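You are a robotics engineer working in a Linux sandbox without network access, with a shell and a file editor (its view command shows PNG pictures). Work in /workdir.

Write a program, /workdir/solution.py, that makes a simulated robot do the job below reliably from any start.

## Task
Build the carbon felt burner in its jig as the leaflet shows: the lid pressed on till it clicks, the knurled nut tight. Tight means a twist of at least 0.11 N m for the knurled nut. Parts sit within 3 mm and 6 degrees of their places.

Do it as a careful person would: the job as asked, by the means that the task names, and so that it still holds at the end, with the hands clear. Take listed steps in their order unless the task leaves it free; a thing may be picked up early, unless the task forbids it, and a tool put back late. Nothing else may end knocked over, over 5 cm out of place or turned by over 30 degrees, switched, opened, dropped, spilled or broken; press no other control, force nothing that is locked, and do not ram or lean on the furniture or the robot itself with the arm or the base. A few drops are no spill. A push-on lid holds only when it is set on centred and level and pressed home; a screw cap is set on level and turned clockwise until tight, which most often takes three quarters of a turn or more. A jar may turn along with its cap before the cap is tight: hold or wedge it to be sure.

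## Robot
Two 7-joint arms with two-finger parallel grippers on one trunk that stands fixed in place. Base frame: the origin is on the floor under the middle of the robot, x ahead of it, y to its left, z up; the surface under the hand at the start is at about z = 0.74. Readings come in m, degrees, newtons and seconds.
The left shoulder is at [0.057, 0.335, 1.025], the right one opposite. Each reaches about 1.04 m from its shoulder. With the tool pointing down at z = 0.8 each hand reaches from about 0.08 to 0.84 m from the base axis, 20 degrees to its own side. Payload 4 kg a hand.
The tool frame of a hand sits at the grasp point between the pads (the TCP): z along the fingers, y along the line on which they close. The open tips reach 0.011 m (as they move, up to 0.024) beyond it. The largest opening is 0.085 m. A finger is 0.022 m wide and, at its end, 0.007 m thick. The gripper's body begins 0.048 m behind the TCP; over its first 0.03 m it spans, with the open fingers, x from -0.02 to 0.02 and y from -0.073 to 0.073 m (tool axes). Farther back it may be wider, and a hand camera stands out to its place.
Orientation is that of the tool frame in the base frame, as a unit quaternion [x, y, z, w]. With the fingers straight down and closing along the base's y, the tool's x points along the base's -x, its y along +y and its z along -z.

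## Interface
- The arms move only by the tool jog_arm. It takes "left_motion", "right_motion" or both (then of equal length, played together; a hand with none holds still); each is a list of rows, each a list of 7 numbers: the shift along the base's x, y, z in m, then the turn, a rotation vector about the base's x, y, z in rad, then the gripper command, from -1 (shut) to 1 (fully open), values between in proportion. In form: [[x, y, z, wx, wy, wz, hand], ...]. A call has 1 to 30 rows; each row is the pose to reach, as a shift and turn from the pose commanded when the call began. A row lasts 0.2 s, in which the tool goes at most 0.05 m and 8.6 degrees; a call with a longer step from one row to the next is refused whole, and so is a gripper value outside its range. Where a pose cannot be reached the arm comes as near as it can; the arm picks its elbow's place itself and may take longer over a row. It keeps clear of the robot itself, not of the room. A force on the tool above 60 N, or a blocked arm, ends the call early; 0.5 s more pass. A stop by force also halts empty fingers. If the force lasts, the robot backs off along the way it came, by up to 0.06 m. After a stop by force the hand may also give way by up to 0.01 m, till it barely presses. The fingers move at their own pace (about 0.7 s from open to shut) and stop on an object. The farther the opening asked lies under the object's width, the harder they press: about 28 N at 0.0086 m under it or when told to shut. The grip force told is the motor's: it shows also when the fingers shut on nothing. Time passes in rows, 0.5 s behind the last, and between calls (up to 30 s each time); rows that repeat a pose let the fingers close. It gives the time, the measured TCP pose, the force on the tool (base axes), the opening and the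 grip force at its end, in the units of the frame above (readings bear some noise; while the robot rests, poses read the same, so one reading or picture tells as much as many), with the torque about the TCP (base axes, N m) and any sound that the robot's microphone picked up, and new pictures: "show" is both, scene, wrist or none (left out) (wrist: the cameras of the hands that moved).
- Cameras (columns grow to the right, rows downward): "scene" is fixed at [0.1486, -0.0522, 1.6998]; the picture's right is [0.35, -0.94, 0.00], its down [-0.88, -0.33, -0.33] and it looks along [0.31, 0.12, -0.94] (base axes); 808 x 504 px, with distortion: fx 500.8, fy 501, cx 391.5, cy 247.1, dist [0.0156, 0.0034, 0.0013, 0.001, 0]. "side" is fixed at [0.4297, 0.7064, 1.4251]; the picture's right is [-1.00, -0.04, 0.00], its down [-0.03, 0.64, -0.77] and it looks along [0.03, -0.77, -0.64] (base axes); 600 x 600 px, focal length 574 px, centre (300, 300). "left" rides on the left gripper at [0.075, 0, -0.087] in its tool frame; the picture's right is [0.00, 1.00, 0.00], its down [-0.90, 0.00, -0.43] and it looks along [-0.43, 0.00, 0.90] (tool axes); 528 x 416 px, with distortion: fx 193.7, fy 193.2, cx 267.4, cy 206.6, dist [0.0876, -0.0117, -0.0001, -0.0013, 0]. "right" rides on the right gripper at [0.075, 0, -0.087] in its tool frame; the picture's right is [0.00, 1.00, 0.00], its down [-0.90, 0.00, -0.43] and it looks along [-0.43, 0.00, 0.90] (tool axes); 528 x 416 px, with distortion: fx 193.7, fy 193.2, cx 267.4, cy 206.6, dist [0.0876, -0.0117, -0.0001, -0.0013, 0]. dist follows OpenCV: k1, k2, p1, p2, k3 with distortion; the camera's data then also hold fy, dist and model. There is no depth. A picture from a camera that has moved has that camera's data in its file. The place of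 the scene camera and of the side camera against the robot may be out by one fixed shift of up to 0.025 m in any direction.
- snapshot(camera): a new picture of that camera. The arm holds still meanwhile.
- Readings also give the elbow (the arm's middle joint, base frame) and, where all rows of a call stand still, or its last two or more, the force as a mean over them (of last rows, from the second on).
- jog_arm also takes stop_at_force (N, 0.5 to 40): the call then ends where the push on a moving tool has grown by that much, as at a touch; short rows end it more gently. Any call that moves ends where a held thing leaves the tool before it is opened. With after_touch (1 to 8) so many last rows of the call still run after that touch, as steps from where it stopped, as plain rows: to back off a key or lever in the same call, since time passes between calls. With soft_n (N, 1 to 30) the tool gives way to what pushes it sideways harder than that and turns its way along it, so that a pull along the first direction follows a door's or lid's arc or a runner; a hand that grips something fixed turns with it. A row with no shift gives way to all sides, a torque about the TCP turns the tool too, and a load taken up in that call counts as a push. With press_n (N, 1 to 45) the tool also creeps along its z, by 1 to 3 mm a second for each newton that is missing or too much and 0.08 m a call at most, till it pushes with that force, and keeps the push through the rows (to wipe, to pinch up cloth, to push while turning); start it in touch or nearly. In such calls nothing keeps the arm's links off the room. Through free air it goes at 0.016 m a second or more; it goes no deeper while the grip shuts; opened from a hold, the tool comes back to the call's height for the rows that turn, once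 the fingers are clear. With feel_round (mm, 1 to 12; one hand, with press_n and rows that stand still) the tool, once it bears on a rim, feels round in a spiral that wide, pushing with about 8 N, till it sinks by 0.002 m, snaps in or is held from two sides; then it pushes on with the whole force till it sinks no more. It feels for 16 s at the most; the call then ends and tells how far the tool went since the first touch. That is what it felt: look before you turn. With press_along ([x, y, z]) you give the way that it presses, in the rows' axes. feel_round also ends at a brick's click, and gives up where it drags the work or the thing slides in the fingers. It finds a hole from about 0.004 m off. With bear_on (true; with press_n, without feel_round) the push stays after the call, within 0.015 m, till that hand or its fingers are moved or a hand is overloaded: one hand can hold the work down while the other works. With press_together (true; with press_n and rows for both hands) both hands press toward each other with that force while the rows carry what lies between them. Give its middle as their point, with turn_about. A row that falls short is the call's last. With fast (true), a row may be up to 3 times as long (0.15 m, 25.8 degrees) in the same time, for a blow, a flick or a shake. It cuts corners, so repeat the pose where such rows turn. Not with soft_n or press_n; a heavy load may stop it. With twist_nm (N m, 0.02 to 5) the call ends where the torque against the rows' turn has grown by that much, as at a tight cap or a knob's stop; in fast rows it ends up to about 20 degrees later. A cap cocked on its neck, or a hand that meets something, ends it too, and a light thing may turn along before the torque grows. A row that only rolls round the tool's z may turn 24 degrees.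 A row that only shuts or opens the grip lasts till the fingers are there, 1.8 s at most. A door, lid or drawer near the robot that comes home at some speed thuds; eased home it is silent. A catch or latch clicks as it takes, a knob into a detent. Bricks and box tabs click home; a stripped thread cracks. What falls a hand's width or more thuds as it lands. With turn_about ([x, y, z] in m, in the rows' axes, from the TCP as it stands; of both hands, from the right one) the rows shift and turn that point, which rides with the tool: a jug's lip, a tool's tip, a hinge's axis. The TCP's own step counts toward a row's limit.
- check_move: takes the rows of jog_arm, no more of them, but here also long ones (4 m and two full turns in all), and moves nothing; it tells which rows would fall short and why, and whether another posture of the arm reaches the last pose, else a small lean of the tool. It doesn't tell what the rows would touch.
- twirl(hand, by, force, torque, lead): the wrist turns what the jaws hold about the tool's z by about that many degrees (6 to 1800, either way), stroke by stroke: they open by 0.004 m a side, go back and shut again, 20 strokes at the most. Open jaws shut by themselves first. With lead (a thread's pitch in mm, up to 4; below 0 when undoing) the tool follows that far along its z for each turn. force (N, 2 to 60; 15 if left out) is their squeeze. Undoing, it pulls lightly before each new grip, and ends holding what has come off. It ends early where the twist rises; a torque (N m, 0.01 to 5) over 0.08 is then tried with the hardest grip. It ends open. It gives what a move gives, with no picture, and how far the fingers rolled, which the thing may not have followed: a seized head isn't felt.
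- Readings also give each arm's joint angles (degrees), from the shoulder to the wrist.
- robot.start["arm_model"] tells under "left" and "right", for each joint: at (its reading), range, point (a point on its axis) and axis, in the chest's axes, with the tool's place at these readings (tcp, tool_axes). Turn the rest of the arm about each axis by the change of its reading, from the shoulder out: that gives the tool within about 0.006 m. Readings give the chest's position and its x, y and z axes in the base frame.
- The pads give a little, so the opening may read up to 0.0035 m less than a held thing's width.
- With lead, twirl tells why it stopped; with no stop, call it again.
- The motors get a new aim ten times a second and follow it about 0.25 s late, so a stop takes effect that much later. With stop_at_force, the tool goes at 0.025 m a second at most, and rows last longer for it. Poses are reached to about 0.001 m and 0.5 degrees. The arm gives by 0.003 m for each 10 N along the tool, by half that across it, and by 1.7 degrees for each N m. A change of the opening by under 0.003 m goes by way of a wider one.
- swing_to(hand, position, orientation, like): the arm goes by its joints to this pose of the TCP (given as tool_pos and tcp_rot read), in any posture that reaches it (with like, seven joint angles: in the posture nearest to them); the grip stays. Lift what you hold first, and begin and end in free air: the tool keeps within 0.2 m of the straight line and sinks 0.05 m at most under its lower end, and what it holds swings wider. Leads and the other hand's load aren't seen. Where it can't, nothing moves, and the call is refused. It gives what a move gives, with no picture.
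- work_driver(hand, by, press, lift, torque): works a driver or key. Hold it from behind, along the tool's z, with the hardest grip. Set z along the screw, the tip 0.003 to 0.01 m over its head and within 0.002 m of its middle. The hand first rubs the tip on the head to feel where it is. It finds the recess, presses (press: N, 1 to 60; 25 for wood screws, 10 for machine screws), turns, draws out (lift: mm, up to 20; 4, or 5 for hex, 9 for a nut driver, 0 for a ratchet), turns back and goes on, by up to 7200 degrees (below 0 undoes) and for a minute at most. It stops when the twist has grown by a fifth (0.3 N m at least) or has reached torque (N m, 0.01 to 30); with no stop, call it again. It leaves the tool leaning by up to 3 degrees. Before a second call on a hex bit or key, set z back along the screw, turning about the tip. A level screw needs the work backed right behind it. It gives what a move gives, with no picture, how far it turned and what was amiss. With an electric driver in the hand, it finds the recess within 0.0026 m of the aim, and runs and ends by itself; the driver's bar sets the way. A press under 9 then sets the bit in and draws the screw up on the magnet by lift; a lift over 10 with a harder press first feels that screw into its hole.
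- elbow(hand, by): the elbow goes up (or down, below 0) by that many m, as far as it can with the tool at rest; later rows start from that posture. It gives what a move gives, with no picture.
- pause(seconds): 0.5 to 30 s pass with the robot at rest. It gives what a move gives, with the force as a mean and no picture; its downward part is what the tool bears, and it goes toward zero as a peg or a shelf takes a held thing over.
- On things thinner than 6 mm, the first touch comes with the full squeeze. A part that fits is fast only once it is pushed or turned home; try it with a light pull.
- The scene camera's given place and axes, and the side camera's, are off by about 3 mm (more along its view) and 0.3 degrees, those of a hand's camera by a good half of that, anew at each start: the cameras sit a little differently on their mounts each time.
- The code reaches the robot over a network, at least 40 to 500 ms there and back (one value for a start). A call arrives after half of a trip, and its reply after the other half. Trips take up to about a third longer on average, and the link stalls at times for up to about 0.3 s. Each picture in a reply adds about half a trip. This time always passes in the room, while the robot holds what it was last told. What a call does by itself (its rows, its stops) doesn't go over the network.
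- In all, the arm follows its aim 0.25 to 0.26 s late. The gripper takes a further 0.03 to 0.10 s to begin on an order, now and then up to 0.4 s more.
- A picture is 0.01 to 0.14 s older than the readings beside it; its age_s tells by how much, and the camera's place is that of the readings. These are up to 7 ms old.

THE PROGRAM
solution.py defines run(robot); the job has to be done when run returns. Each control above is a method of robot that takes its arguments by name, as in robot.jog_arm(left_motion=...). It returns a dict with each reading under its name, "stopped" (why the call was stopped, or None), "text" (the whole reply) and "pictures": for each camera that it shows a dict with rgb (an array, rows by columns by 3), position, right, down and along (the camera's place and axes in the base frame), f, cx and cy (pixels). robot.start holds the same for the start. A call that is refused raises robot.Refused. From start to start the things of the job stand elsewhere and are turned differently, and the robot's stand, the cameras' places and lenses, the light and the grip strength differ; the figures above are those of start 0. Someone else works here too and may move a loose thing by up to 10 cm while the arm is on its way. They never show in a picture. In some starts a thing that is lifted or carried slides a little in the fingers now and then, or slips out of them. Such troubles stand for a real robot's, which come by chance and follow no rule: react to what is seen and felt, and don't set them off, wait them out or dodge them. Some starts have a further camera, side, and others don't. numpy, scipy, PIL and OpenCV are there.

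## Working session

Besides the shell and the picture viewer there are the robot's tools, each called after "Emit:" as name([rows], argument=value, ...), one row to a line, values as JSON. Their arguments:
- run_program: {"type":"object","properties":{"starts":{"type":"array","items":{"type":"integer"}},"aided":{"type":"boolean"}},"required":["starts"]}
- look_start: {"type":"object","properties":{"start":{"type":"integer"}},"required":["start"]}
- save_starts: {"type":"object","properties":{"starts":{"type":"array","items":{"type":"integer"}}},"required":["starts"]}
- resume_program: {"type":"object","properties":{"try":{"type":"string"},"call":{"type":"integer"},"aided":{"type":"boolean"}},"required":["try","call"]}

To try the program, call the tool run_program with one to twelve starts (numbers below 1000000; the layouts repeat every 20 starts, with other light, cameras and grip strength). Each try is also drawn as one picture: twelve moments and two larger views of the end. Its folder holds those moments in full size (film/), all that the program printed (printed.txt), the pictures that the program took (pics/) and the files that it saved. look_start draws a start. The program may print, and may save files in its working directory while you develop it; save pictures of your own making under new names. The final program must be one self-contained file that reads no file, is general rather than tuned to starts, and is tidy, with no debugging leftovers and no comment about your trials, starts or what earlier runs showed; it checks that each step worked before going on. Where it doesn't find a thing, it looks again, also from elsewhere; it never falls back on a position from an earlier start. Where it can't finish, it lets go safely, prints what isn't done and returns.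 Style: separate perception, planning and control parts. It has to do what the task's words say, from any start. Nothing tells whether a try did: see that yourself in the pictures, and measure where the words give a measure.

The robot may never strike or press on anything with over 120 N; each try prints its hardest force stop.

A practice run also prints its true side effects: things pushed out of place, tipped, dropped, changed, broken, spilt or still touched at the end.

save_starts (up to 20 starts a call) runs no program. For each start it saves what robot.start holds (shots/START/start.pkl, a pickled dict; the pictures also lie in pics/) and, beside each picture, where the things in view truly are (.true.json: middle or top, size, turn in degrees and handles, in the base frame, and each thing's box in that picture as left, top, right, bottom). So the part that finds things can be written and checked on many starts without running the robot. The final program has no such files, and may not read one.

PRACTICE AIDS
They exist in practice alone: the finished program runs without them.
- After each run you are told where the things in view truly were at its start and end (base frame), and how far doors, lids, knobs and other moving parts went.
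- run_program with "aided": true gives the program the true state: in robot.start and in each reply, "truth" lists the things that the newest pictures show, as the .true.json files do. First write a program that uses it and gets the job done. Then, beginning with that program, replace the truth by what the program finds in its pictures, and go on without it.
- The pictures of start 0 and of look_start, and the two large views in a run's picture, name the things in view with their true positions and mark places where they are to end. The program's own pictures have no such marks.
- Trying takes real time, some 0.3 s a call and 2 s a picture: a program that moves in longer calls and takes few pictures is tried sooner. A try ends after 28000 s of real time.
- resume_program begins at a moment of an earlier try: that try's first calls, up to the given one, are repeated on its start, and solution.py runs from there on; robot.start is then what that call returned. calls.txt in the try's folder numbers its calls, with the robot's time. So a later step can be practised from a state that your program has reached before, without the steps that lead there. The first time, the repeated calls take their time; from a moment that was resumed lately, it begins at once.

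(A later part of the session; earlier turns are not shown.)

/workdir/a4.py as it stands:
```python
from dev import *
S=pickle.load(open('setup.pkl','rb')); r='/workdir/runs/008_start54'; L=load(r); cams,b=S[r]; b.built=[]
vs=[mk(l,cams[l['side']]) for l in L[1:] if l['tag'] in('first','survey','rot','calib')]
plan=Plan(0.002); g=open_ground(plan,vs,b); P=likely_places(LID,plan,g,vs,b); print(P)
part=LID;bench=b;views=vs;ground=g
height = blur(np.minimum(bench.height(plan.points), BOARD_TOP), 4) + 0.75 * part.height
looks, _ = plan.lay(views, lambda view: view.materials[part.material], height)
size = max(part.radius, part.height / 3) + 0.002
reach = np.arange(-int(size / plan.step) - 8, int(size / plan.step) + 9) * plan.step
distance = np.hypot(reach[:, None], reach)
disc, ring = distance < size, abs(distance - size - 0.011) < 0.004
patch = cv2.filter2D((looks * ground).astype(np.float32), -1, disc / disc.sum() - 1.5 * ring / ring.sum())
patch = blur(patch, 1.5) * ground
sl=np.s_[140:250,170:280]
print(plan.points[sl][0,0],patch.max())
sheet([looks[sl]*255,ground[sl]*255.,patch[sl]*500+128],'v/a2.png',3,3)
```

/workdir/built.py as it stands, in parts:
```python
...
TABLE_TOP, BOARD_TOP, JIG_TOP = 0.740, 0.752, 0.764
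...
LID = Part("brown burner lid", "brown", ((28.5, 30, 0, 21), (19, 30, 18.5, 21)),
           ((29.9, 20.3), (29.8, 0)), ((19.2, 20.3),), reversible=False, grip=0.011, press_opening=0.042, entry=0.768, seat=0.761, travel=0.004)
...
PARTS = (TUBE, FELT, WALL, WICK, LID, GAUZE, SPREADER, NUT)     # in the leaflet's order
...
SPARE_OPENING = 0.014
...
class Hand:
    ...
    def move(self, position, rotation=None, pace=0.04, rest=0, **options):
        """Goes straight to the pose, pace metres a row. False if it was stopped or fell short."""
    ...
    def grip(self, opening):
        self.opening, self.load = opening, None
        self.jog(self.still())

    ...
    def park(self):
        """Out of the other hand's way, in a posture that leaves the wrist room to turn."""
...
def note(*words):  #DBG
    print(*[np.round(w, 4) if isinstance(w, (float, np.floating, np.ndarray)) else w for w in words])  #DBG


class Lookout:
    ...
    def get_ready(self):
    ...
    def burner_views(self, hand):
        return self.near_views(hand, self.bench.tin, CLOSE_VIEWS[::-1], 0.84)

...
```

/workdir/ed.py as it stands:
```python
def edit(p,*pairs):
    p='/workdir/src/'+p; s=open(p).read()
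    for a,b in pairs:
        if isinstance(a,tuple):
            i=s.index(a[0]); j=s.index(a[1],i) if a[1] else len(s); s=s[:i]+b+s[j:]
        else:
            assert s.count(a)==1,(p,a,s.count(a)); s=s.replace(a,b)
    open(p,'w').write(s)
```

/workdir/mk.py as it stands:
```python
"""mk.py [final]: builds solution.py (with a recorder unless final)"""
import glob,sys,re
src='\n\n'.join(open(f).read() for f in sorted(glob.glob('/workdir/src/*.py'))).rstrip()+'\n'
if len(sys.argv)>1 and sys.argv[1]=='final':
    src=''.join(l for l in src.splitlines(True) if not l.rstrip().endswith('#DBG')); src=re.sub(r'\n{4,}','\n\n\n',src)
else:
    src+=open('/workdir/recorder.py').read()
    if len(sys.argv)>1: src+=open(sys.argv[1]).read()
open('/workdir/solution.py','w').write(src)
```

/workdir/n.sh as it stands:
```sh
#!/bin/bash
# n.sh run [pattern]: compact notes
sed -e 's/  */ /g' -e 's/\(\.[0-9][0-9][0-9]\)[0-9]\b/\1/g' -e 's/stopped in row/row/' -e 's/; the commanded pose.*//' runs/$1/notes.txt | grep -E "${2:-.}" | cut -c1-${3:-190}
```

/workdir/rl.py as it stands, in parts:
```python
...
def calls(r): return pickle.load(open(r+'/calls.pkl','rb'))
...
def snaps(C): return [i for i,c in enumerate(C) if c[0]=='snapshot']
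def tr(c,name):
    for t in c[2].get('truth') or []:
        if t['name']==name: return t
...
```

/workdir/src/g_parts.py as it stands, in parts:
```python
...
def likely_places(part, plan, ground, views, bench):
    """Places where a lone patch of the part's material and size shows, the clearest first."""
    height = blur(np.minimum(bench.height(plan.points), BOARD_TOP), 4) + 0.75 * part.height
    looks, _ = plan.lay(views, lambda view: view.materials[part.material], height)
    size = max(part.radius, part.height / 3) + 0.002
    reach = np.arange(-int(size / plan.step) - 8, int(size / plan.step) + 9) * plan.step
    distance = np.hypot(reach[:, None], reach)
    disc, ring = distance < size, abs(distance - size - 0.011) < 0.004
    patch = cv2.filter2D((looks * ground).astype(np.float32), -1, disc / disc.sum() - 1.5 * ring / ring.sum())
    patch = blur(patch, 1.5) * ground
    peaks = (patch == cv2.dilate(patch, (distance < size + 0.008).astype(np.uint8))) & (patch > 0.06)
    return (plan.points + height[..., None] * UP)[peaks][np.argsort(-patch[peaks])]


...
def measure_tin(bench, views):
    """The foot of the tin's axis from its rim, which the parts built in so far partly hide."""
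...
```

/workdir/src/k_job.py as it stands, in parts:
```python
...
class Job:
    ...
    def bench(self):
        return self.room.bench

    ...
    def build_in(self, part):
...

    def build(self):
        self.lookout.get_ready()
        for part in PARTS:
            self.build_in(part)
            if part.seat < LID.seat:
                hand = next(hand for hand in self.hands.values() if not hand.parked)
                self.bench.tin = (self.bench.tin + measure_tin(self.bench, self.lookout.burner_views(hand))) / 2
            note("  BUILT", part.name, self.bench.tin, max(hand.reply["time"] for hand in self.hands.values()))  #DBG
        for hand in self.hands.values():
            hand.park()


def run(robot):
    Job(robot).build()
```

View /workdir/v/a2.png

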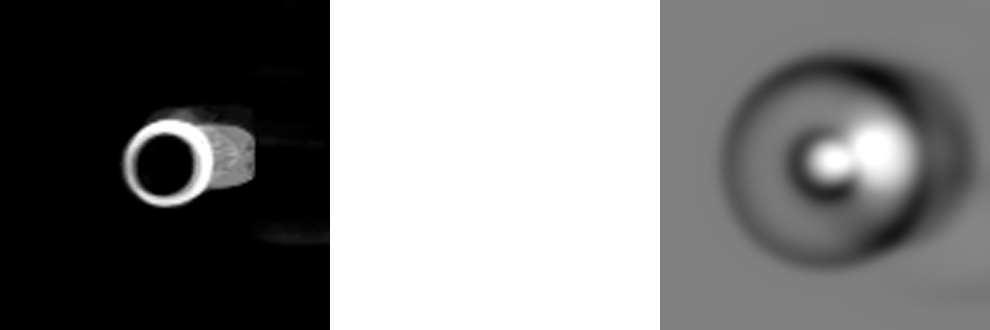

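```bash
cd /workdir && python3 - <<'E'
from ed import edit
edit('g_parts.py',("(distance < size + 0.008).astype(np.uint8))","(distance < min(size + 0.008, 0.017)).astype(np.uint8))"))
edit('k_job.py',(("    def build(self):",None),'''    def build(self):
        self.lookout.get_ready()
        for part in PARTS:
            self.build_in(part)
            if part.seat < LID.seat:
                hand = next(hand for hand in self.hands.values() if not hand.parked)
                self.bench.tin = (self.bench.tin + measure_tin(self.bench, self.lookout.burner_views(hand))) / 2
            note("  BUILT", part.name, self.bench.tin, max(hand.reply["time"] for hand in self.hands.values()))  #DBG

    def withdraw(self):
        """Lets go of whatever is held, only once it stands on something, and takes both hands away."""
        for hand in self.hands.values():
            try:
                if hand.load:
                    hand.opening = hand.load - 0.009
                    hand.move(np.r_[hand.aim[:2], TABLE_TOP], pace=0.004, stop_at_force=3)
                    hand.grip(hand.width + SPARE_OPENING)
                hand.park()
            except (Dropped, hand.robot.Refused):
                hand.park()


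def run(robot):
    job = Job(robot)
    try:
        job.build()
    except (Trouble, robot.Refused) as trouble:
        built = job.bench.built if job.room else []
        print(f"Stopped because {trouble}. Not built in:", ", ".join(part.name for part in PARTS if part not in built))
    job.withdraw()
'''))
E
OMP_NUM_THREADS=1 python3 a4.py; python3 mk.py
```

```text
[[ 0.5  -0.12  0.76]
 [ 0.51 -0.14  0.76]
 [ 0.77 -0.51  0.76]
 [ 0.95 -0.45  0.76]]
[ 0.4  -0.26  0.  ] 0.29665995
```

Emit:
run_program(starts=[0,10], aided=true)

```text
start 0: the program ran to its end; ended at 1102 s after 490 calls; force stops 0; side effects: none; picture: runs/015_start0/film.png
truly, at the start (base frame, m): brass core tube middle [0.488, 0.154, 0.768], turned 41.0 degrees; carbon felt coil middle [0.326, 0.175, 0.764], turned 50.0 degrees; drilled inner wall middle [0.44, 0.116, 0.764], turned 150.0 degrees; white wick ring middle [0.543, 0.227, 0.758], turned -2.0 degrees; gauze cover middle [0.347, -0.107, 0.756], turned -115.0 degrees; brass flame spreader middle [0.586, 0.044, 0.749], turned -20.0 degrees; brown burner lid middle [0.593, -0.023, 0.758], turned -10.0 degrees; knurled nut middle [0.585, -0.125, 0.75], turned 106.0 degrees; burner tin middle [0.475, 0.0, 0.78], turned -90.0 degrees; felt burner project board middle [0.445, 0.0, 0.752], turned -90.0 degrees; felt burner leaflet middle [0.793, 0.076, 0.873], turned -105.0 degrees; red lead middle [0.584, 0.46, 0.743]; red plug middle [0.702, 0.43, 0.746], turned -90.0 degrees
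truly, at the end (base frame, m): brass core tube middle [0.475, 0.001, 0.772], turned 40.0 degrees; carbon felt coil middle [0.475, 0.0, 0.768], turned 50.0 degrees; drilled inner wall middle [0.476, 0.0, 0.768], turned 150.0 degrees; white wick ring middle [0.476, 0.0, 0.767], turned -20.0 degrees; gauze cover middle [0.475, 0.001, 0.787], turned -117.0 degrees; brass flame spreader middle [0.475, 0.001, 0.796], turned -9.0 degrees; brown burner lid middle [0.475, 0.0, 0.771], turned -9.0 degrees; knurled nut middle [0.475, 0.0, 0.807], turned 96.0 degrees; red lead middle [0.584, 0.46, 0.743]
cpu 84 487   BUILT knurled nut [ 0.4752 -0.0001  0.    ] 1094.7

start 10: the program ran to its end; ended at 940 s after 496 calls; force stops 0; side effects: none; picture: runs/015_start10/film.png
truly, at the start (base frame, m): brass core tube middle [0.506, -0.051, 0.768], turned -75.0 degrees; carbon felt coil middle [0.481, 0.017, 0.764], turned 12.0 degrees; drilled inner wall middle [0.537, 0.199, 0.764], turned 16.0 degrees; white wick ring middle [0.516, 0.096, 0.763], turned 31.0 degrees; gauze cover middle [0.522, -0.152, 0.756], turned -158.0 degrees; brass flame spreader middle [0.491, -0.265, 0.745], turned -82.0 degrees; brown burner lid middle [0.401, -0.034, 0.759], turned 44.0 degrees; knurled nut middle [0.702, -0.197, 0.746], turned -63.0 degrees; burner tin middle [0.575, 0.0, 0.78], turned -90.0 degrees; felt burner project board middle [0.545, 0.0, 0.752], turned -90.0 degrees; red lead middle [0.684, 0.46, 0.743]; red plug middle [0.802, 0.43, 0.746], turned -90.0 degrees
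truly, at the end (base frame, m): brass core tube middle [0.575, 0.0, 0.772], turned -73.0 degrees; carbon felt coil middle [0.575, 0.0, 0.768], turned 13.0 degrees; drilled inner wall middle [0.575, 0.0, 0.768], turned 16.0 degrees; white wick ring middle [0.575, 0.0, 0.767], turned 22.0 degrees; gauze cover middle [0.575, 0.0, 0.787], turned -158.0 degrees; brass flame spreader middle [0.575, 0.0, 0.796], turned -82.0 degrees; brown burner lid middle [0.575, 0.0, 0.771], turned 43.0 degrees; knurled nut middle [0.575, 0.0, 0.807], turned -15.0 degrees
cpu 57 493   BUILT knurled nut [0.5743 0.0001 0.    ] 932.9
```

```bash
cd /workdir; ./n.sh 015_start0 . 170
```

```text
 14 left offset [ 0.756 0.024 -0.400] mount [ 0.148 -0.321 -0.295]
 38 right offset [-0.678 0.072 -0.819] mount [ 0.402 0.387 -2.048]
 54 tin [0.475 0.000 0. ] board [ 0.444 -0.000 0. ] 0.074 leaflet (array([0.70017037, 0.1032941 , 0.74 ]), array([ 0.96592583, -0.25881905, 0. ]))
 54 survey brown burner lid [ 0.594 -0.023 0.756] 16 1.33
 54 survey carbon felt coil [0.326 0.175 0.763] 0 1.37
 54 survey white wick ring [0.543 0.226 0.757] 18 1.27
 54 survey brass core tube [0.488 0.153 0.767] 0 1.34
 54 survey gauze cover [ 0.347 -0.106 0.756] 0 1.21
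 54 survey drilled inner wall [0.440 0.115 0.763] 0 1.22
 54 survey brass flame spreader [0.586 0.043 0.747] 29 1.23
 54 survey knurled nut [ 0.580 -0.122 0.753 ] 64 0.91
 64 close brass core tube [0.487 0.154 0.767] [-0. 0. 1.] 1.4
 66 grasp left yaw 0 tilt 0 cost 0.0 held [0. 0. 0.028] [ 0. 0. -1.] asked 0 
 72 closed 0.012 [-0.4 0.1 0.4] 20.8
 77 in hand [-0.134 -0. 28.55 ] [ 0.095 0.196 28.551] 1.22 [ 0.133 0.151 28.554] 1.13 free [ 0.066 0.156 28.404] [ 0.014 0.001 -0.999] 1.13 0.012
 81 down [ 0.640 0.146 -0.203] [ 0.2 -0.2 0.4] True
 87 touch [-0.044 -0.228 -0.331] [-0.4 0.7 -0.2]
 95 BUILT brass core tube [0.475 0.000 0. ] 196.0
103 close carbon felt coil [0.326 0.175 0.763] [-0. -0. 1.] 1.42
105 grasp left yaw 0 tilt 0 cost 0.86 held [0. 0. 0.026] [ 0. 0. -1.] asked 0 
111 closed 0.030 [ 0.4 -0.7 0.7] 25.0
116 in hand [ 0.358 -0. 27.000] [ 0.581 0.123 26.999] 1.3 [ 0.488 0.028 27.000] 1.07 free [ 0.568 0.072 26.677] [ 0.015 -0.004 -0.999] 1.07 0.030
119 down [ 0.097 0.280 -0.400] [ 0.5 -1. 0.6] True
125 touch [-0.267 0.004 -0.139 ] [-0.3 0.1 1. ]
134 BUILT carbon felt coil [ 0.475 -0.000 0. ] 262.9
142 close drilled inner wall [0.44 0.116 0.763] [0. 0. 1.] 1.27
144 grasp left yaw 0 tilt 0 cost 0.86 held [0. 0. 0.026] [ 0. 0. -1.] asked 0 
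150 closed 0.035 [-0.6 -1.2 1.1] 27.0
155 in hand [ 0.422 -0. 26.300] [ 0.472 0.096 26.299] 1.13 [ 0.627 -0.025 26.290] 0.93 free [ 0.546 0.034 26.262] [ 0.016 -0.005 -0.999] 0.95 0.035
158 down [0.069 0.314 0.005 ] [0.3 0.5 0.4] True
164 touch [ 0.319 0.179 -0.457] [ 0.1 -0.1 -1. ]
173 BUILT drilled inner wall [ 0.475 -0.000 0. ] 328.5
181 close white wick ring [0.552 0.229 0.765] [0.498 0.867 0.001] 0.12
188 search white wick ring [0.587 0.251 0.750] 0 1.41
188 search brown burner lid [ 0.592 -0.023 0.757] 15 1.26
188 search gauze cover [0.859 0.306 0.761 ] 83 0.94
188 search brass flame spreader [0.585 0.043 0.748 ] 29 0.94
188 search knurled nut [ 0.579 -0.116 0.758] 48 0.91
195 close white wick ring [0.587 0.251 0.750] [-0. 0. 1.] 1.43
197 grasp left yaw 19 tilt 0 cost 1.37 held [0. 0. 0.024] [ 0. 0. -1.] asked 0 
203 closed 0.050 [ 0.7 -1.2 0.1] 23.2
208 in hand [ 0.339 -0. 23.999] [ 0.321 0.014 24.017] 1.11 [ 0.339 -0.060 24.030] 1.08 free [ 0.239 -0.046 24.223] [-0.000 0.002 -1. ] 1.09 0.050
211 down [ 0.368 -0.174 -0.224 ] [-0.5 1. 0.7] True
217 touch [ 0.198 0.048 -0.391 ] [-0.1 -0.1 0.1]
226 BUILT white wick ring [ 0.475 -0.000 0. ] 430.2
236 close brown burner lid [ 0.593 -0.022 0.757] [0.291 0.009 0.956] 1.36
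248 close brown burner lid [ 0.593 -0.022 0.757] [0.290 0.004 0.956] 1.35
250 grasp right yaw 0 tilt 7 cost 0.43 held [0.008 0. 0.017] [-0.156 0. -0.987] asked 0 (np.float64(0.15), np.int64(-9))
256 closed 0.060 [ 0. -0.1 0. ] 27.3
262 set down at [ 0.576 -0.383 0.161] [-0.1 0.5 -1. ] 0.060
272 close brown burner lid [ 0.462 -0.134 0.761] [ 0. -0. 1.] 1.44
274 grasp right yaw 0 tilt 0 cost 0.21 held [0. 0. 0.018] [ 0. 0. -1.] asked 0 
280 closed 0.059 [-0.8 -0.2 0.1] 22.4
285 in hand [ 0.291 -0. 18.801] [ 0.980 0.379 18.813] 1.39 [ 1.011 0.409 18.821] 1.34 free [ 0.939 0.382 18.943] [-0.005 0.001 -1. ] 1.34 0.059
288 down [ 0.478 0.129 -2.917] [ 0. 0.6 -1.1] False
294 touch [ 0.274 -0.065 0.809 ] [-0.2 0. 0.7]
295 press 22 [ 0.474 1.334 -0.691 ] [-5.3 -3.5 22.1] {'snap'}
297 BUILT brown burner lid [ 0.475 -0.000 0. ] 571.5
305 close gauze cover [ 0.347 -0.106 0.755] [0. 0. 1.] 1.24
307 grasp right yaw 0 tilt 0 cost 2.8 held [0. 0. 0.020] [ 0. 0. -1.] asked 0 
313 closed 0.043 [-0.1 0.2 -0.2] 27.1
318 in hand [ 0.308 0. 21.100] [ 0.802 0.444 21.095] 0.94 [ 0.720 0.388 21.090] 0.96 free [ 0.812 0.434 20.839] [ 0.019 -0.005 -0.999] 0.97 0.043
321 down [0.413 0.351 0.507 ] [0.2 0.1 0.5] True
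327 touch [ 0.274 -0.065 0.094] [-0.3 -0.2 -0.3]
328 BUILT gauze cover [ 0.475 -0.000 0. ] 626.6
338 close brass flame spreader [0.585 0.043 0.748] [0.526 0.064 0.847] 1.28
350 close brass flame spreader [0.585 0.043 0.748] [ 0.499 -0.020 0.866] 1.09
352 grasp left yaw 0 tilt 3 cost 2.69 held [0.008 0. 0.021] [-0.454 0. -0.891] asked 0 (np.float64(0.65683614339769), np.int64(-24))
358 closed 0.028 [ 0.7 -0.8 0.4] 22.0
364 set down at [ 0.402 -0.083 -0.385] [-0.1 0.6 0.4] 0.028
374 close brass flame spreader [0.463 0.119 0.756] [-0. 0. 1.] 1.41
376 grasp left yaw 0 tilt 0 cost 2.77 held [0. 0. 0.023] [ 0. 0. -1.] asked 0 
382 closed 0.028 [0.2 0.1 0.5] 22.4
387 in hand [ 0.122 0. 23.6 ] [ 0.651 0.186 23.599] 1.27 [ 0.987 0.125 23.603] 1.2 free [ 0.639 0.150 24.132] [-0.009 0.001 -1. ] 1.2 0.027
390 down [-0.044 -0.409 16.098] [-1.2 -0.1 -0.1] True
391 felt [-3.044 1.691 1.398] [ 0.6 -0.9 0.9] row 5 (left hand): it sank and bears again, or is held from two sides
392 down [-2.544 1.591 0.998] [0. 0.3 0.4] True
398 touch [ 0.074 0.434 -0.047] [-0.1 0.3 0.4]
399 BUILT brass flame spreader [ 0.475 -0.000 0. ] 764.8
409 close knurled nut [ 0.585 -0.124 0.746] [-0. 0. 1.] 0.9
421 close knurled nut [ 0.585 -0.125 0.751] [ 0.711 -0.055 0.700] 0.96
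423 grasp right yaw -2 tilt 2 cost 1.95 held [0.008 0. 0.021] [-0.707 0. -0.707] asked 0 (np.float64(0.75), np.int64(-45))
429 closed 0.019 [-0.1 0.4 -0.1] 23.9
435 set down at [-0.011 -0.083 1.041] [-0.1 0.5 1. ] 0.019
445 close knurled nut [ 0.463 -0.120 0.757] [-0. -0. 1.] 1.3
447 grasp right yaw 0 tilt 0 cost 1.43 held [0. 0. 0.021] [ 0. 0. -1.] asked 0 
453 closed 0.019 [ 0.4 -0.1 0.6] 22.4
458 in hand [-0.296 0. 22.101 ] [-0.381 0.402 22.099] 1.16 [ 0.078 0.317 22.096] 1.06 free [-0.355 0.359 22.466 ] [ 0.058 0.005 -0.998] 1.07 0.019
461 down [-0.174 0.194 0.001] [0. 1.4 0.6] True
463 twirl [ 0.474 -0.000 0.832] ['time: 939.5', 'fingers rolled: 1030.0', 'strokes: 6']
466 twirl [0.474 0.000 0.829] ['time: 1013.1', 'fingers rolled: 930.0', 'strokes: 6']
469 twirl [0.474 0.000 0.830] ['time: 1051.0', 'fingers rolled: 193.0', 'strokes: 4', 'stopped: the twist at the wrist rose to the torque asked for']
479 touch [ 0.274 0.334 -0.031] [-0.1 0.4 0.3]
484 tighten 0.2 True 0.019 [-0.02 0.03 -0.04] -12.743 row 5 (right hand): the torque grew by the amount asked
487 BUILT knurled nut [ 0.475 -0.000 0. ] 1094.7
```

```bash
cd /workdir && ./n.sh 015_start10 . 170 | awk '/BUILT brass flame/{f=1} f'
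```

```text
347 BUILT brass flame spreader [0.574 0.000 0. ] 550.1
355 close knurled nut [ 0.701 -0.196 0.745] [-0. -0. 1.] 1.29
357 grasp right yaw 0 tilt 0 cost 1.43 held [0. 0. 0.021] [ 0. 0. -1.] asked 0 
363 closed 0.019 [-0.4 -0.3 0.3] 28.5
368 in hand [-0.739 -0. 21.497] [-0.85 0.038 21.493] 1.18 [-0.677 -0.109 21.491] 1.09 free [-0.857 -0.016 21.573] [ 0.036 -0.010 -0.999] 1.1 0.019
371 down [ 0.139 -0.597 -3.992] [ 0.3 -0.1 1.1] False
371 STUCK inf
377 set down at [-0.070 0.083 0.007] [-0.7 0.6 -0.2] 0.019
387 close knurled nut [ 0.476 -0.119 0.757] [-0. 0. 1.] 1.3
391 grasp right yaw -20 tilt 53 cost 12.58 held [-0.008 0. 0.023] [-0.809 0. 0.587] asked 2 (np.float64(9.1), np.int64(-24))
397 closed 0.019 [0. 1. 0.3] 28.8
403 set down at [-0.171 -0.181 -0.293] [-0.3 -0.9 1.2] 0.019
413 close knurled nut [ 0.473 -0.121 0.761] [0.999 0.011 0. ] 1.01
425 close knurled nut [ 0.473 -0.122 0.760] [1. 0.007 0. ] 0.95
428 grasp right yaw -179 tilt 8 cost 3.87 held [-0.004 0. 0.021] [ 0.987 0. -0.156] asked 0 (np.float64(3.1827969180228703), np.int64(60))
434 closed 0.02 [ 1.4 0.2 -0.3] 29.5
441 set down at [ 0.814 -0.730 -0.875] [ 0.6 0.4 -1. ] 0.02
451 close knurled nut [ 0.478 -0.122 0.757] [-0. 0. 1.] 1.29
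453 grasp right yaw 0 tilt 0 cost 1.43 held [0. 0. 0.021] [ 0. 0. -1.] asked 0 
459 closed 0.019 [-0.5 -0.4 0.3] 28.8
464 in hand [-0.325 0. 21.599] [-0.342 -0.136 21.595] 1.19 [-0.207 -0.120 21.594] 1.09 free [-0.357 -0.138 21.624] [ 0.038 -0.000 -0.999] 1.11 0.019
467 down [ 0.350 -0.290 0.004] [-0.3 -0.6 -0.1] True
469 twirl [0.575 0.001 0.832 ] ['time: 785.7', 'fingers rolled: 1030.0', 'strokes: 6']
472 twirl [0.574 0.000 0.830] ['time: 858.5', 'fingers rolled: 920.0', 'strokes: 6']
475 twirl [ 0.574 -0.000 0.831] ['time: 896.5', 'fingers rolled: 219.0', 'strokes: 4', 'stopped: the twist at the wrist rose to the torque asked for']
485 touch [-0.324 0.238 -0.031] [-0.2 0.7 0.4]
490 tighten 0.2 True 0.019 [ 0.02 0. -0.03] -15.514 row 7 (right hand): the torque grew by the amount asked
493 BUILT knurled nut [0.574 0.000 0. ] 932.9
```

Emit:
run_program(starts=[61,69,72,74,67,68], aided=true)

```text
start 61: the program ran to its end; ended at 941 s after 521 calls; force stops 0; side effects: none; picture: runs/016_start61/film.png
truly, at the start (base frame, m): brass core tube middle [0.39, -0.065, 0.768], turned -31.0 degrees; carbon felt coil middle [0.604, 0.18, 0.752], turned 104.0 degrees; drilled inner wall middle [0.345, 0.054, 0.752], turned 86.0 degrees; white wick ring middle [0.637, 0.037, 0.759], turned 103.0 degrees; gauze cover middle [0.458, 0.168, 0.753], turned -41.0 degrees; brass flame spreader middle [0.588, -0.133, 0.757], turned -40.0 degrees; brown burner lid middle [0.41, -0.134, 0.762], turned -157.0 degrees; knurled nut middle [0.64, -0.067, 0.75], turned 98.0 degrees; burner tin middle [0.525, -0.05, 0.78], turned -90.0 degrees; felt burner project board middle [0.495, -0.05, 0.752], turned -90.0 degrees; red lead middle [0.634,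 0.41, 0.743]; felt burner leaflet middle [0.834, -0.047, 0.873], turned -82.0 degrees; red plug middle [0.752, 0.38, 0.746], turned -90.0 degrees
truly, at the end (base frame, m): brass core tube middle [0.525, -0.05, 0.772], turned -34.0 degrees; carbon felt coil middle [0.525, -0.05, 0.768], turned 105.0 degrees; drilled inner wall middle [0.525, -0.05, 0.768], turned 87.0 degrees; white wick ring middle [0.525, -0.05, 0.767], turned 105.0 degrees; gauze cover middle [0.525, -0.05, 0.787], turned -134.0 degrees; brass flame spreader middle [0.525, -0.05, 0.796], turned -36.0 degrees; brown burner lid middle [0.525, -0.05, 0.771], turned -156.0 degrees; knurled nut middle [0.525, -0.05, 0.807], turned -120.0 degrees; red lead middle [0.634, 0.41, 0.743]
cpu 75 518   BUILT knurled nut [ 0.5251 -0.0499  0.    ] 934.7

start 69: the program ran to its end; ended at 973 s after 481 calls; force stops 0; side effects: none; picture: runs/016_start69/film.png
truly, at the start (base frame, m): brass core tube middle [0.544, -0.111, 0.746], turned -90.0 degrees; carbon felt coil middle [0.407, -0.138, 0.764], turned -173.0 degrees; drilled inner wall middle [0.243, -0.052, 0.752], turned -97.0 degrees; white wick ring middle [0.515, -0.213, 0.763], turned 24.0 degrees; gauze cover middle [0.433, -0.353, 0.744], turned -53.0 degrees; brass flame spreader middle [0.522, -0.033, 0.757], turned -32.0 degrees; brown burner lid middle [0.459, 0.139, 0.762], turned 179.0 degrees; knurled nut middle [0.293, 0.059, 0.758], turned 60.0 degrees; felt burner leaflet middle [0.687, -0.111, 0.873], turned -90.0 degrees; burner tin middle [0.425, -0.05, 0.78], turned -90.0 degrees; felt burner project board middle [0.395, -0.05, 0.752], turned -90.0 degrees; cork sanding block middle [0.715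, -0.62, 0.756], turned -67.0 degrees; tin of stove black middle [0.81, -0.525, 0.755], turned -71.0 degrees; yellow match box middle [0.845, -0.425, 0.748], turned -75.0 degrees
truly, at the end (base frame, m): brass core tube middle [0.426, -0.05, 0.772], turned -62.0 degrees; carbon felt coil middle [0.426, -0.05, 0.768], turned -123.0 degrees; drilled inner wall middle [0.425, -0.05, 0.768], turned -97.0 degrees; white wick ring middle [0.425, -0.05, 0.767], turned 35.0 degrees; gauze cover middle [0.425, -0.05, 0.787], turned -56.0 degrees; brass flame spreader middle [0.426, -0.05, 0.796], turned -34.0 degrees; brown burner lid middle [0.425, -0.05, 0.771], turned 172.0 degrees; knurled nut middle [0.425, -0.05, 0.807], turned 41.0 degrees; red lead middle [0.534, 0.41, 0.743]; grey lead middle [0.534, 0.55, 0.742]; red plug middle [0.652, 0.38, 0.746], turned -90.0 degrees; red plug middle [0.652, 0.44, 0.746], turned -90.0 degrees
cpu 70 478   BUILT knurled nut [ 0.4252 -0.0502  0.    ] 963.2

start 72: the program ran to its end; ended at 963 s after 515 calls; force stops 0; side effects: none; picture: runs/016_start72/film.png
truly, at the start (base frame, m): brass core tube middle [0.515, 0.1, 0.768], turned -1.0 degrees; carbon felt coil middle [0.605, 0.044, 0.752], turned 162.0 degrees; drilled inner wall middle [0.591, -0.112, 0.758], turned 46.0 degrees; white wick ring middle [0.335, -0.046, 0.763], turned -75.0 degrees; gauze cover middle [0.359, 0.054, 0.756], turned 68.0 degrees; brass flame spreader middle [0.449, 0.083, 0.757], turned -102.0 degrees; brown burner lid middle [0.406, -0.273, 0.75], turned 162.0 degrees; knurled nut middle [0.603, -0.038, 0.746], turned -57.0 degrees; burner tin middle [0.475, 0.0, 0.78], turned -90.0 degrees;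 felt burner project board middle [0.445, 0.0, 0.752], turned -90.0 degrees; felt burner leaflet middle [0.785, -0.065, 0.873], turned -82.0 degrees
truly, at the end (base frame, m): brass core tube middle [0.476, 0.0, 0.772], turned 137.0 degrees; carbon felt coil middle [0.475, 0.0, 0.768], turned -157.0 degrees; drilled inner wall middle [0.475, 0.0, 0.768], turned 44.0 degrees; white wick ring middle [0.475, 0.001, 0.767], turned -30.0 degrees; gauze cover middle [0.475, 0.0, 0.787], turned 68.0 degrees; brass flame spreader middle [0.476, 0.0, 0.796], turned -103.0 degrees; brown burner lid middle [0.475, 0.0, 0.771], turned 162.0 degrees; knurled nut middle [0.475, 0.0, 0.807], turned -10.0 degrees; red lead middle [0.584, 0.46, 0.743]
cpu 63 512   BUILT knurled nut [0.4751 0.0003 0.    ] 956.3

start 74: the program ran to its end; ended at 883 s after 402 calls; force stops 0; side effects: none; picture: runs/016_start74/film.png
truly, at the start (base frame, m): brass core tube middle [0.594, 0.079, 0.756], turned -66.0 degrees; carbon felt coil middle [0.552, 0.111, 0.764], turned -144.0 degrees; drilled inner wall middle [0.598, 0.167, 0.752], turned -166.0 degrees; white wick ring middle [0.475, 0.352, 0.751], turned -75.0 degrees; gauze cover middle [0.312, -0.061, 0.755], turned 140.0 degrees; brass flame spreader middle [0.353, 0.02, 0.757], turned -23.0 degrees; brown burner lid middle [0.508, -0.148, 0.75], turned -39.0 degrees; knurled nut middle [0.436, -0.052, 0.758], turned -79.0 degrees; burner tin middle [0.475, 0.1, 0.78], turned -90.0 degrees; felt burner project board middle [0.445, 0.1, 0.752], turned -90.0 degrees; felt burner leaflet middle [0.793, 0.104, 0.873], turned -77.0 degrees
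truly, at the end (base frame, m): brass core tube middle [0.475, 0.1, 0.772], turned -67.0 degrees; carbon felt coil middle [0.475, 0.101, 0.768], turned -143.0 degrees; drilled inner wall middle [0.475, 0.102, 0.768], turned -166.0 degrees; white wick ring middle [0.475, 0.101, 0.767], turned -134.0 degrees; gauze cover middle [0.475, 0.1, 0.787], turned 166.0 degrees; brass flame spreader middle [0.475, 0.1, 0.796], turned -24.0 degrees; brown burner lid middle [0.475, 0.1, 0.771], turned 32.0 degrees; knurled nut middle [0.475, 0.1, 0.807], turned -100.0 degrees; red lead middle [0.584, 0.56, 0.743]; burner tin middle [0.475, 0.1, 0.78], turned -90.0 degrees
cpu 40 399   BUILT knurled nut [0.4753 0.1004 0.    ] 875.3

start 67: the program ran to its end; ended at 709 s after 394 calls; force stops 0; side effects: none; picture: runs/016_start67/film.png
truly, at the start (base frame, m): brass core tube middle [0.52, 0.0, 0.768], turned -64.0 degrees; carbon felt coil middle [0.561, 0.097, 0.752], turned -129.0 degrees; drilled inner wall middle [0.465, 0.203, 0.752], turned -35.0 degrees; white wick ring middle [0.293, -0.164, 0.763], turned -73.0 degrees; gauze cover middle [0.295, 0.086, 0.756], turned -107.0 degrees; brass flame spreader middle [0.231, -0.257, 0.745], turned 154.0 degrees; brown burner lid middle [0.558, -0.188, 0.75], turned 135.0 degrees; knurled nut middle [0.373, -0.208, 0.758], turned -80.0 degrees; burner tin middle [0.425, -0.05, 0.78], turned -90.0 degrees; felt burner project board middle [0.395, -0.05, 0.752], turned -90.0 degrees; red lead middle [0.534, 0.41, 0.743]; red plug middle [0.652, 0.38, 0.746], turned -90.0 degrees; felt burner leaflet middle [0.739, -0.044, 0.873], turned -97.0 degrees; red plug middle [0.652, 0.44, 0.746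], turned -90.0 degrees; grey plug middle [0.651, 0.52, 0.745], turned -90.0 degrees
truly, at the end (base frame, m): brass core tube middle [0.425, -0.051, 0.772], turned -64.0 degrees; carbon felt coil middle [0.425, -0.05, 0.768], turned -130.0 degrees; drilled inner wall middle [0.425, -0.05, 0.768], turned -85.0 degrees; white wick ring middle [0.425, -0.05, 0.767], turned -73.0 degrees; gauze cover middle [0.426, -0.05, 0.787], turned -111.0 degrees; brass flame spreader middle [0.425, -0.05, 0.797], turned 149.0 degrees; brown burner lid middle [0.425, -0.05, 0.773], turned 131.0 degrees; knurled nut middle [0.425, -0.05, 0.808], turned 139.0 degrees; red lead middle [0.534, 0.41, 0.743]; grey lead middle [0.534, 0.55, 0.742]; red plug middle [0.652, 0.38, 0.746], turned -90.0 degrees; red plug middle [0.652, 0.44, 0.746], turned -90.0 degrees
cpu 37 391   BUILT knurled nut [ 0.4251 -0.05    0.    ] 702.7

start 68: the program ran to its end; ended at 882 s after 399 calls; force stops 0; side effects: none; picture: runs/016_start68/film.png
truly, at the start (base frame, m): brass core tube middle [0.345, 0.272, 0.756], turned -107.0 degrees; carbon felt coil middle [0.503, -0.017, 0.764], turned 73.0 degrees; drilled inner wall middle [0.331, 0.226, 0.764], turned -49.0 degrees; white wick ring middle [0.421, -0.059, 0.763], turned -112.0 degrees; gauze cover middle [0.39, -0.23, 0.744], turned -8.0 degrees; brass flame spreader middle [0.353, -0.158, 0.757], turned -46.0 degrees; brown burner lid middle [0.52, -0.1, 0.762], turned 158.0 degrees; knurled nut middle [0.562, 0.069, 0.746], turned 28.0 degrees; red plug middle [0.652, 0.48, 0.746], turned -90.0 degrees; burner tin middle [0.425, 0.05, 0.78], turned -90.0 degrees; red lead middle [0.534, 0.51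, 0.743]; felt burner project board middle [0.395, 0.05, 0.752], turned -90.0 degrees; felt burner leaflet middle [0.742, 0.083, 0.873], turned -81.0 degrees; red plug middle [0.652, 0.54, 0.746], turned -90.0 degrees; grey plug middle [0.651, 0.62, 0.745], turned -90.0 degrees; grey lead middle [0.534, 0.65, 0.742]
truly, at the end (base frame, m): brass core tube middle [0.426, 0.05, 0.772], turned -102.0 degrees; carbon felt coil middle [0.426, 0.049, 0.768], turned 98.0 degrees; drilled inner wall middle [0.426, 0.049, 0.768], turned -48.0 degrees; white wick ring middle [0.425, 0.05, 0.767], turned -111.0 degrees; gauze cover middle [0.426, 0.05, 0.787], turned -8.0 degrees; brass flame spreader middle [0.426, 0.05, 0.796], turned -44.0 degrees; brown burner lid middle [0.425, 0.05, 0.771], turned 159.0 degrees; knurled nut middle [0.425, 0.05, 0.807], turned 9.0 degrees; red lead middle [0.534, 0.51, 0.743]; red plug middle [0.652, 0.48, 0.746], turned -90.0 degrees
cpu 47 396   BUILT knurled nut [0.425  0.0498 0.    ] 872.6
```

```bash
cd /workdir; ./n.sh 016_start67 . 170 | awk '/BUILT white/{f=1} f'; for s in 61 69 72 74 68; do echo == $s; ./n.sh 016_start$s 'SLID|DROP|STUCK|FAIL|felt \[|press |tighten|jig|REFUS|undo|centred' 150; done
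```

```text
214 BUILT white wick ring [ 0.425 -0.05 0. ] 329.0
222 close brown burner lid [ 0.558 -0.187 0.749] [ 0. -0. 1.] 1.43
224 grasp right yaw 0 tilt 0 cost 0.21 held [0. 0. 0.018] [ 0. 0. -1.] asked 0 
230 closed 0.060 [ 0.8 -0.4 0.7] 28.1
235 in hand [-0.778 -0. 18.796] [-0.872 0.178 18.809] 1.33 [-0.398 0.200 18.808] 1.34 free [-0.398 0.189 18.919] [ 0.008 0.001 -1. ] 1.35 0.060
238 down [ 0.286 0.358 -3.208] [-0.6 -0.6 3.2] False
244 touch [0.150 0.269 0.909 ] [-0.2 -0.4 1. ]
245 press 22 [0.050 1.169 0.209 ] [-2.9 -3.3 20. ] {'snap'}
247 BUILT brown burner lid [ 0.425 -0.05 0. ] 374.1
257 close gauze cover [0.295 0.086 0.755] [-0. 0. 1.] 1.15
259 grasp left yaw 0 tilt 0 cost 2.8 held [0. 0. 0.020] [ 0. 0. -1.] asked 0 
265 closed 0.042 [ 0. -0.4 0.2] 30.2
270 in hand [-0.550 0. 20.398] [-0.058 0.148 20.396] 0.86 [-0.011 0.090 20.392 ] 0.8 free [ 0.030 0.131 20.277] [ 0.001 -0.010 -1. ] 0.8 0.042
273 down [ 0.785 -0.011 1.005] [-0.1 -0.6 0.1] True
279 touch [ 0.050 -0.230 0.794] [-0.1 -0.4 0.3]
280 BUILT gauze cover [ 0.425 -0.05 0. ] 422.4
290 close brass flame spreader [ 0.231 -0.256 0.744] [0. 0. 1.] 1.44
322 grasp left yaw 0 tilt 0 cost 2.77 held [0. 0. 0.023] [ 0. 0. -1.] asked 27 
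327 closed 0.027 [ 0.9 0.4 -0.6] 30.0
332 in hand [ 0.254 0. 23.900] [ 0.244 -0.003 23.897] 1.36 [ 0.551 0.038 23.903] 1.23 free [ 0.236 -0.015 24.525] [-0.018 -0.001 -0.999] 1.23 0.027
335 down [ 0.552 -0.313 0.899] [-0.5 0.6 0.8] True
341 touch [-0.249 -0.330 0.752] [ 0.5 1.1 -0.5]
342 BUILT brass flame spreader [ 0.425 -0.05 0. ] 481.5
352 close knurled nut [ 0.373 -0.207 0.757] [-0. -0. 1.] 1.27
354 grasp right yaw 0 tilt 0 cost 1.43 held [0. 0. 0.021] [ 0. 0. -1.] asked 0 
360 closed 0.019 [ 0.5 0.3 -0.5] 27.8
365 in hand [ 0.120 -0. 21.2 ] [-0.033 0.077 21.196] 1.17 [ 0.390 0.157 21.195] 1.11 free [-0.012 0.100 21.572] [ 0.049 -0.000 -0.998] 1.13 0.019
368 down [-0.228 0.086 -0.095] [-0.4 0.1 1.3] True
370 twirl [ 0.425 -0.049 0.831] ['time: 580.3', 'fingers rolled: 1030.0', 'strokes: 6']
373 twirl [ 0.425 -0.050 0.832] ['time: 661.9', 'fingers rolled: 870.0', 'strokes: 7', 'stopped: the twist at the wrist rose to the torque asked for']
383 touch [ 0.350 -0.030 0.368] [-0.4 -0.6 1. ]
388 tighten 0.2 True 0.019 [-0.03 0. -0.05] -5.616 row 3 (right hand): the torque grew by the amount asked
391 BUILT knurled nut [ 0.425 -0.05 0. ] 702.7
== 61
130 SLID
277 felt [1.576 1.354 0.069] [-9.9 -1.1 8.4] None
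278 centred [ 1.376 1.154 -0.030] [-5.4 -3.2 7.5]
326 press 22 [ 0.268 0.746 -0.991 ] [-6.1 -3.7 19.9] {'snap'}
515 tighten 0.2 True 0.019 [ 0.01 -0.04 -0.08] -12.288 row 6 (right hand): the torque grew by the amount asked
== 69
335 press 22 [ 0.179 -0.570 -0.891 ] [-4.6 5. 23.3] {'snap'}
358 DROPPED [ 0.433 -0.352 0.837]
475 tighten 0.2 True 0.018 [ 0.03 -0.03 -0.05] 76.765 row 6 (left hand): the torque grew by the amount asked
== 72
197 felt [ 2.771 1.307 -1.697 ] [-3.1 1.9 8. ] None
198 centred [ 2.371 -0.592 -1.897 ] [0. 2.3 5.4]
252 felt [-1.707 1.352 -0.534] [ 0. -5.4 11.3] None
253 centred [-1.507 1.552 -0.534] [-1.6 -3.4 8.4]
299 press 22 [-0.377 1.095 -0.691 ] [-3.4 -3.4 21.1] {'snap'}
391 STUCK inf
509 tighten 0.2 True 0.019 [-0.02 0. -0.01] -10.554 row 5 (right hand): the torque grew by the amount asked
== 74
245 press 22 [ 0.590 0.441 -1.091 ] [-3.2 -5. 22. ] {'snap'}
396 tighten 0.2 True 0.019 [ 0. -0.01 0. ] -2.406 row 3 (right hand): the torque grew by the amount asked
== 68
111 PICK FAILED [ 0.502 -0.016 0.797] [ 0.503 -0.016 0.790] [0.2 0.1 1. ]
233 felt [-0.458 -0.717 -0.126] [ 0.2 0.3 -0.3] row 5 (right hand): it sank and bears again, or is held from two sides
234 centred [-0.058 0.282 -0.026] [ 0. -0.5 0.4]
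280 press 22 [ 0.018 1.199 -0.891 ] [-4.2 -3.8 22.4] {'snap'}
393 tighten 0.2 True 0.018 [ 0. 0.01 -0.05] 80.594 row 5 (left hand): the torque grew by the amount asked
```

```bash
cd /workdir && cat > a5.py <<'E'
from rl import *
def show(r,a,b,names):
    C=calls(r)
    for i in range(a,b):
        n,k,x=C[i]
        s='right' if 'right_motion' in k else 'left' if 'left_motion' in k else None
        o=[i,n,{kk:v for kk,v in k.items() if 'motion' not in kk}]
        if s: o+=[np.array(x[s+'_tool_pos'])*1e3,x[s+'_width'],x[s+'_contact_force']]
        o+=[x.get('heard'),(x.get('stopped') or '')[:40]]
        for nm in names:
            t=tr(C[i],nm)
            if t: o+=[nm[-5:],np.array(t['centre'])*1e3,t.get('tilt')]
        print(*o)
if __name__=='__main__':
    show('runs/'+sys.argv[1],int(sys.argv[2]),int(sys.argv[3]),sys.argv[4:])
E
python3 a5.py 016_start67 233 256 "brown burner lid" "white wick ring"; python3 a5.py 016_start74 234 256 "brown burner lid" | cut -c1-200; python3 -c "
from rl import *
C=calls('runs/016_start67')
for i in snaps(C)[-4:]:
    print(i,[ (t['name'][-6:],t['centre'],t['tilt']) for t in C[i][2]['truth'] if t['centre'][2]>0.76])
"
```

```text
233 jog_arm {} [424.6 -51.  864.6] 0.0601 [-0.1, 0.1, -0.1] None  r lid [425. -51. 846.] 0  ring [424. -50. 767.] 0
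234 snapshot {'camera': 'right'} None  r lid [425. -51. 846.] 0  ring [424. -50. 767.] 0
235 jog_arm {} [423.9 -51.2 847.8] 0.0601 [-0.2, 0.1, 0.0] None  r lid [425. -51. 829.] 0  ring [424. -50. 767.] 0
236 jog_arm {'stop_at_force': 4} [424.3 -50.5 799.2] 0.0601 [-0.4, -0.6, -0.3] None  r lid [425. -50. 780.] 0  ring [424. -50. 767.] 0
237 jog_arm {'stop_at_force': 4} [424.8 -49.8 791.1] 0.0601 [-0.6, -0.6, 3.2] None  r lid [426. -50. 773.] 0  ring [425. -50. 767.] 0
238 jog_arm {} [424.9 -50.  790.2] 0.0699 [0.0, 0.6, -0.4] snap  r lid [426. -50. 773.] 0  ring [425. -50. 767.] 0
239 jog_arm {} [424.4 -50.3 839.5] 0.0699 [-0.2, -0.4, 0.4] None  r lid [426. -50. 773.] 0  ring [425. -50. 767.] 0
240 jog_arm {} [424.4 -50.1 839.6] 0.0699 [-0.1, 0.6, 0.8] None  r lid [426. -50. 773.] 0  ring [425. -50. 767.] 0
241 jog_arm {} [425.  -49.7 838.7] 0.0419 [-0.3, 0.4, -0.7] None  r lid [426. -50. 773.] 0  ring [425. -50. 767.] 0
242 jog_arm {'stop_at_force': 3} [424.9 -50.5 808.9] 0.0419 [-0.4, 0.5, 0.4] None  r lid [426. -50. 773.] 0  ring [425. -50. 767.] 0
243 jog_arm {'stop_at_force': 3} [425.3 -49.7 805.4] 0.0419 [-0.2, -0.4, 1.0] None stopped in row 7 (right hand): the force r lid [426. -50. 773.] 0  ring [424. -50. 767.] 0
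244 jog_arm {'press_n': 22} [425.2 -48.8 804.7] 0.0437 [-2.9, -3.3, 20.0] None  r lid [426. -50. 773.] 0  ring [425. -50. 767.] 0
245 jog_arm {} [424.2 -49.  814.8] 0.0421 [-0.4, 0.6, 1.4] None stopped in row 3 (right hand): the held  r lid [426. -50. 773.] 0  ring [425. -50. 767.] 0
246 jog_arm {} [424.3 -49.1 838.2] 0.0421 [-1.0, 0.4, 0.7] None  r lid [426. -50. 773.] 0  ring [425. -50. 767.] 0
247 jog_arm {} [424.2 -50.  864.1] 0.0421 [0.0, -0.3, -0.7] None  r lid [426. -50. 773.] 0  ring [425. -50. 767.] 0
248 jog_arm {} [423.4 -50.1 977.4] 0.0421 [0.4, 0.3, -0.1] None  r lid [426. -50. 773.] 0  ring [425. -50. 767.] 0
249 swing_to {'hand': 'right', 'position': [0.4, -0.38, 1.1], 'like': [-50, 25, -70, 90, 25, 85, 140], 'orientation': [0.17364817766693033, 0.9848077530122081, 0.0, 0.0]} None  r lid [426. -50. 773.] 0  ring [425. -50. 767.] 0
250 jog_arm {} [314.  134.4 865.8] 0.0847 [-0.4, 0.7, 0.3] None  r lid [426. -50. 773.] 0  ring [425. -50. 767.] 0
251 jog_arm {} [314.  134.7 814.2] 0.0847 [-0.4, -0.4, -0.6] None  r lid [426. -50. 773.] 0  ring [425. -50. 767.] 0
252 snapshot {'camera': 'left'} None  r lid [426. -50. 773.] 0  ring [425. -50. 767.] 0
253 jog_arm {} [314.  134.1 865.1] 0.0847 [-0.5, -0.6, 0.1] None  r lid [426. -50. 773.] 0  ring [425. -50. 767.] 0
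254 jog_arm {} [314.9  35.8 864.5] 0.0847 [-0.4, -0.2, -0.2] None  r lid [426. -50. 773.] 0  ring [425. -50. 767.] 0
255 jog_arm {} [315.1  35.6 815.2] 0.0847 [0.3, -0.4, 0.6] None  r lid [426. -50. 773.] 0  ring [425. -50. 767.] 0
234 snapshot {'camera': 'right'} None  r lid [476. 101. 846.] 0
235 jog_arm {} [475.9  99.7 850.5] 0.0601 [-0.9, -0.6, -0.8] None  r lid [476. 100. 831.] 0
236 jog_arm {'stop_at_force': 4} [476.2  99.5 799.5] 0.0601 [-0.2, -0.2, -0.5] None  r lid [476. 100. 780.] 0
237 jog_arm {'stop_at_force': 4} [475.7 100.9 795.5] 0.0601 [-0.2, -0.7, 0.2] None stopped in row 6 (right hand): the force r lid [476. 101. 776.] 0
238 jog_arm {} [474.8 100.8 796. ] 0.07 [0.3, 0.0, 0.5] None  r lid [475. 100. 773.] 0
239 jog_arm {} [475.5 100.4 842. ] 0.07 [-0.3, 0.1, 0.3] None  r lid [475. 100. 773.] 0
240 jog_arm {} [475.3 100.7 841.3] 0.07 [-0.2, 0.7, -0.3] None  r lid [475. 100. 773.] 0
241 jog_arm {} [475.5 100.7 839.2] 0.0418 [-0.3, 0.6, 0.4] None  r lid [475. 100. 773.] 0
242 jog_arm {'stop_at_force': 3} [475.7  99.4 808.9] 0.0418 [-0.2, 1.2, 0.0] None  r lid [475. 100. 773.] 0
243 jog_arm {'stop_at_force': 3} [475.9 100.  805.2] 0.0418 [0.4, 0.7, 0.0] None stopped in row 8 (right hand): the force r lid [475. 100. 773.] 0
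244 jog_arm {'press_n': 22} [475.9 100.8 803.4] 0.044 [-3.2, -5.0, 22.0] snap  r lid [475. 100. 771.] 0
245 jog_arm {} [476.  100.9 812.7] 0.0421 [0.9, 0.7, 0.6] None stopped in row 3 (right hand): the held  r lid [475. 100. 771.] 0
246 jog_arm {} [475.7 100.2 837.1] 0.0421 [-0.4, -0.5, 0.2] None  r lid [475. 100. 771.] 0
247 jog_arm {} [475.2  98.6 862.6] 0.0851 [0.2, 0.3, 0.4] None  r lid [475. 100. 771.] 0
248 jog_arm {} [ 331.3 -112.2  863.8] 0.0851 [-0.1, -1.0, 0.3] None  r lid [475. 100. 771.] 0
249 jog_arm {} [ 331.7 -111.2  812.9] 0.0851 [0.4, -0.6, -0.5] None  r lid [475. 100. 771.] 0
250 snapshot {'camera': 'right'} None  r lid [475. 100. 771.] 0
251 jog_arm {} [ 332.3 -112.5  864. ] 0.0851 [0.6, -0.4, -0.8] None  r lid [475. 100. 771.] 0
252 jog_arm {} [330.8 -10.6 862.8] 0.0851 [1.3, 0.3, -0.5] None  r lid [475. 100. 771.] 0
253 jog_arm {} [329.5 -11.3 812.3] 0.0851 [0.3, -0.2, 1.7] None  r lid [475. 100. 771.] 0
254 snapshot {'camera': 'right'} None  r lid [475. 100. 771.] 0
255 jog_arm {} [330.8 -11.8 865. ] 0.0851 [-0.1, -0.4, 0.4] None  r lid [475. 100. 771.] 0
347 [('e tube', [0.425, -0.051, 0.772], 0), ('t coil', [0.425, -0.05, 0.768], 0), ('r wall', [0.425, -0.05, 0.768], 0), ('k ring', [0.425, -0.051, 0.767], 0), (' cover', [0.426, -0.05, 0.788], 0), ('reader', [0.426, -0.05, 0.797], 0), ('er lid', [0.426, -0.05, 0.773], 0), ('er tin', [0.425, -0.05, 0.78], 0), ('eaflet', [0.739, -0.044, 0.873], 0)]
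351 [('e tube', [0.425, -0.051, 0.772], 0), ('t coil', [0.425, -0.05, 0.768], 0), ('r wall', [0.425, -0.05, 0.768], 0), ('k ring', [0.425, -0.051, 0.767], 0), (' cover', [0.426, -0.05, 0.788], 0), ('reader', [0.426, -0.05, 0.797], 0), ('er lid', [0.426, -0.05, 0.773], 0), ('er tin', [0.425, -0.05, 0.78], 0), ('eaflet', [0.739, -0.044, 0.873], 0)]
360 [('e tube', [0.425, -0.051, 0.772], 0), ('t coil', [0.425, -0.05, 0.768], 0), ('r wall', [0.425, -0.05, 0.768], 0), ('k ring', [0.425, -0.051, 0.767], 0), (' cover', [0.426, -0.05, 0.788], 0), ('reader', [0.426, -0.05, 0.797], 0), ('er lid', [0.426, -0.05, 0.773], 0), ('er tin', [0.425, -0.05, 0.78], 0), ('eaflet', [0.739, -0.044, 0.873], 0)]
364 [('e tube', [0.425, -0.051, 0.772], 0), ('t coil', [0.425, -0.05, 0.768], 0), ('r wall', [0.425, -0.05, 0.768], 0), ('k ring', [0.425, -0.051, 0.767], 0), (' cover', [0.426, -0.05, 0.788], 0), ('reader', [0.426, -0.05, 0.797], 0), ('er lid', [0.426, -0.05, 0.773], 0), ('ed nut', [0.425, -0.051, 0.843], 0), ('er tin', [0.425, -0.05, 0.78], 0), ('eaflet', [0.739, -0.044, 0.873], 0)]
```

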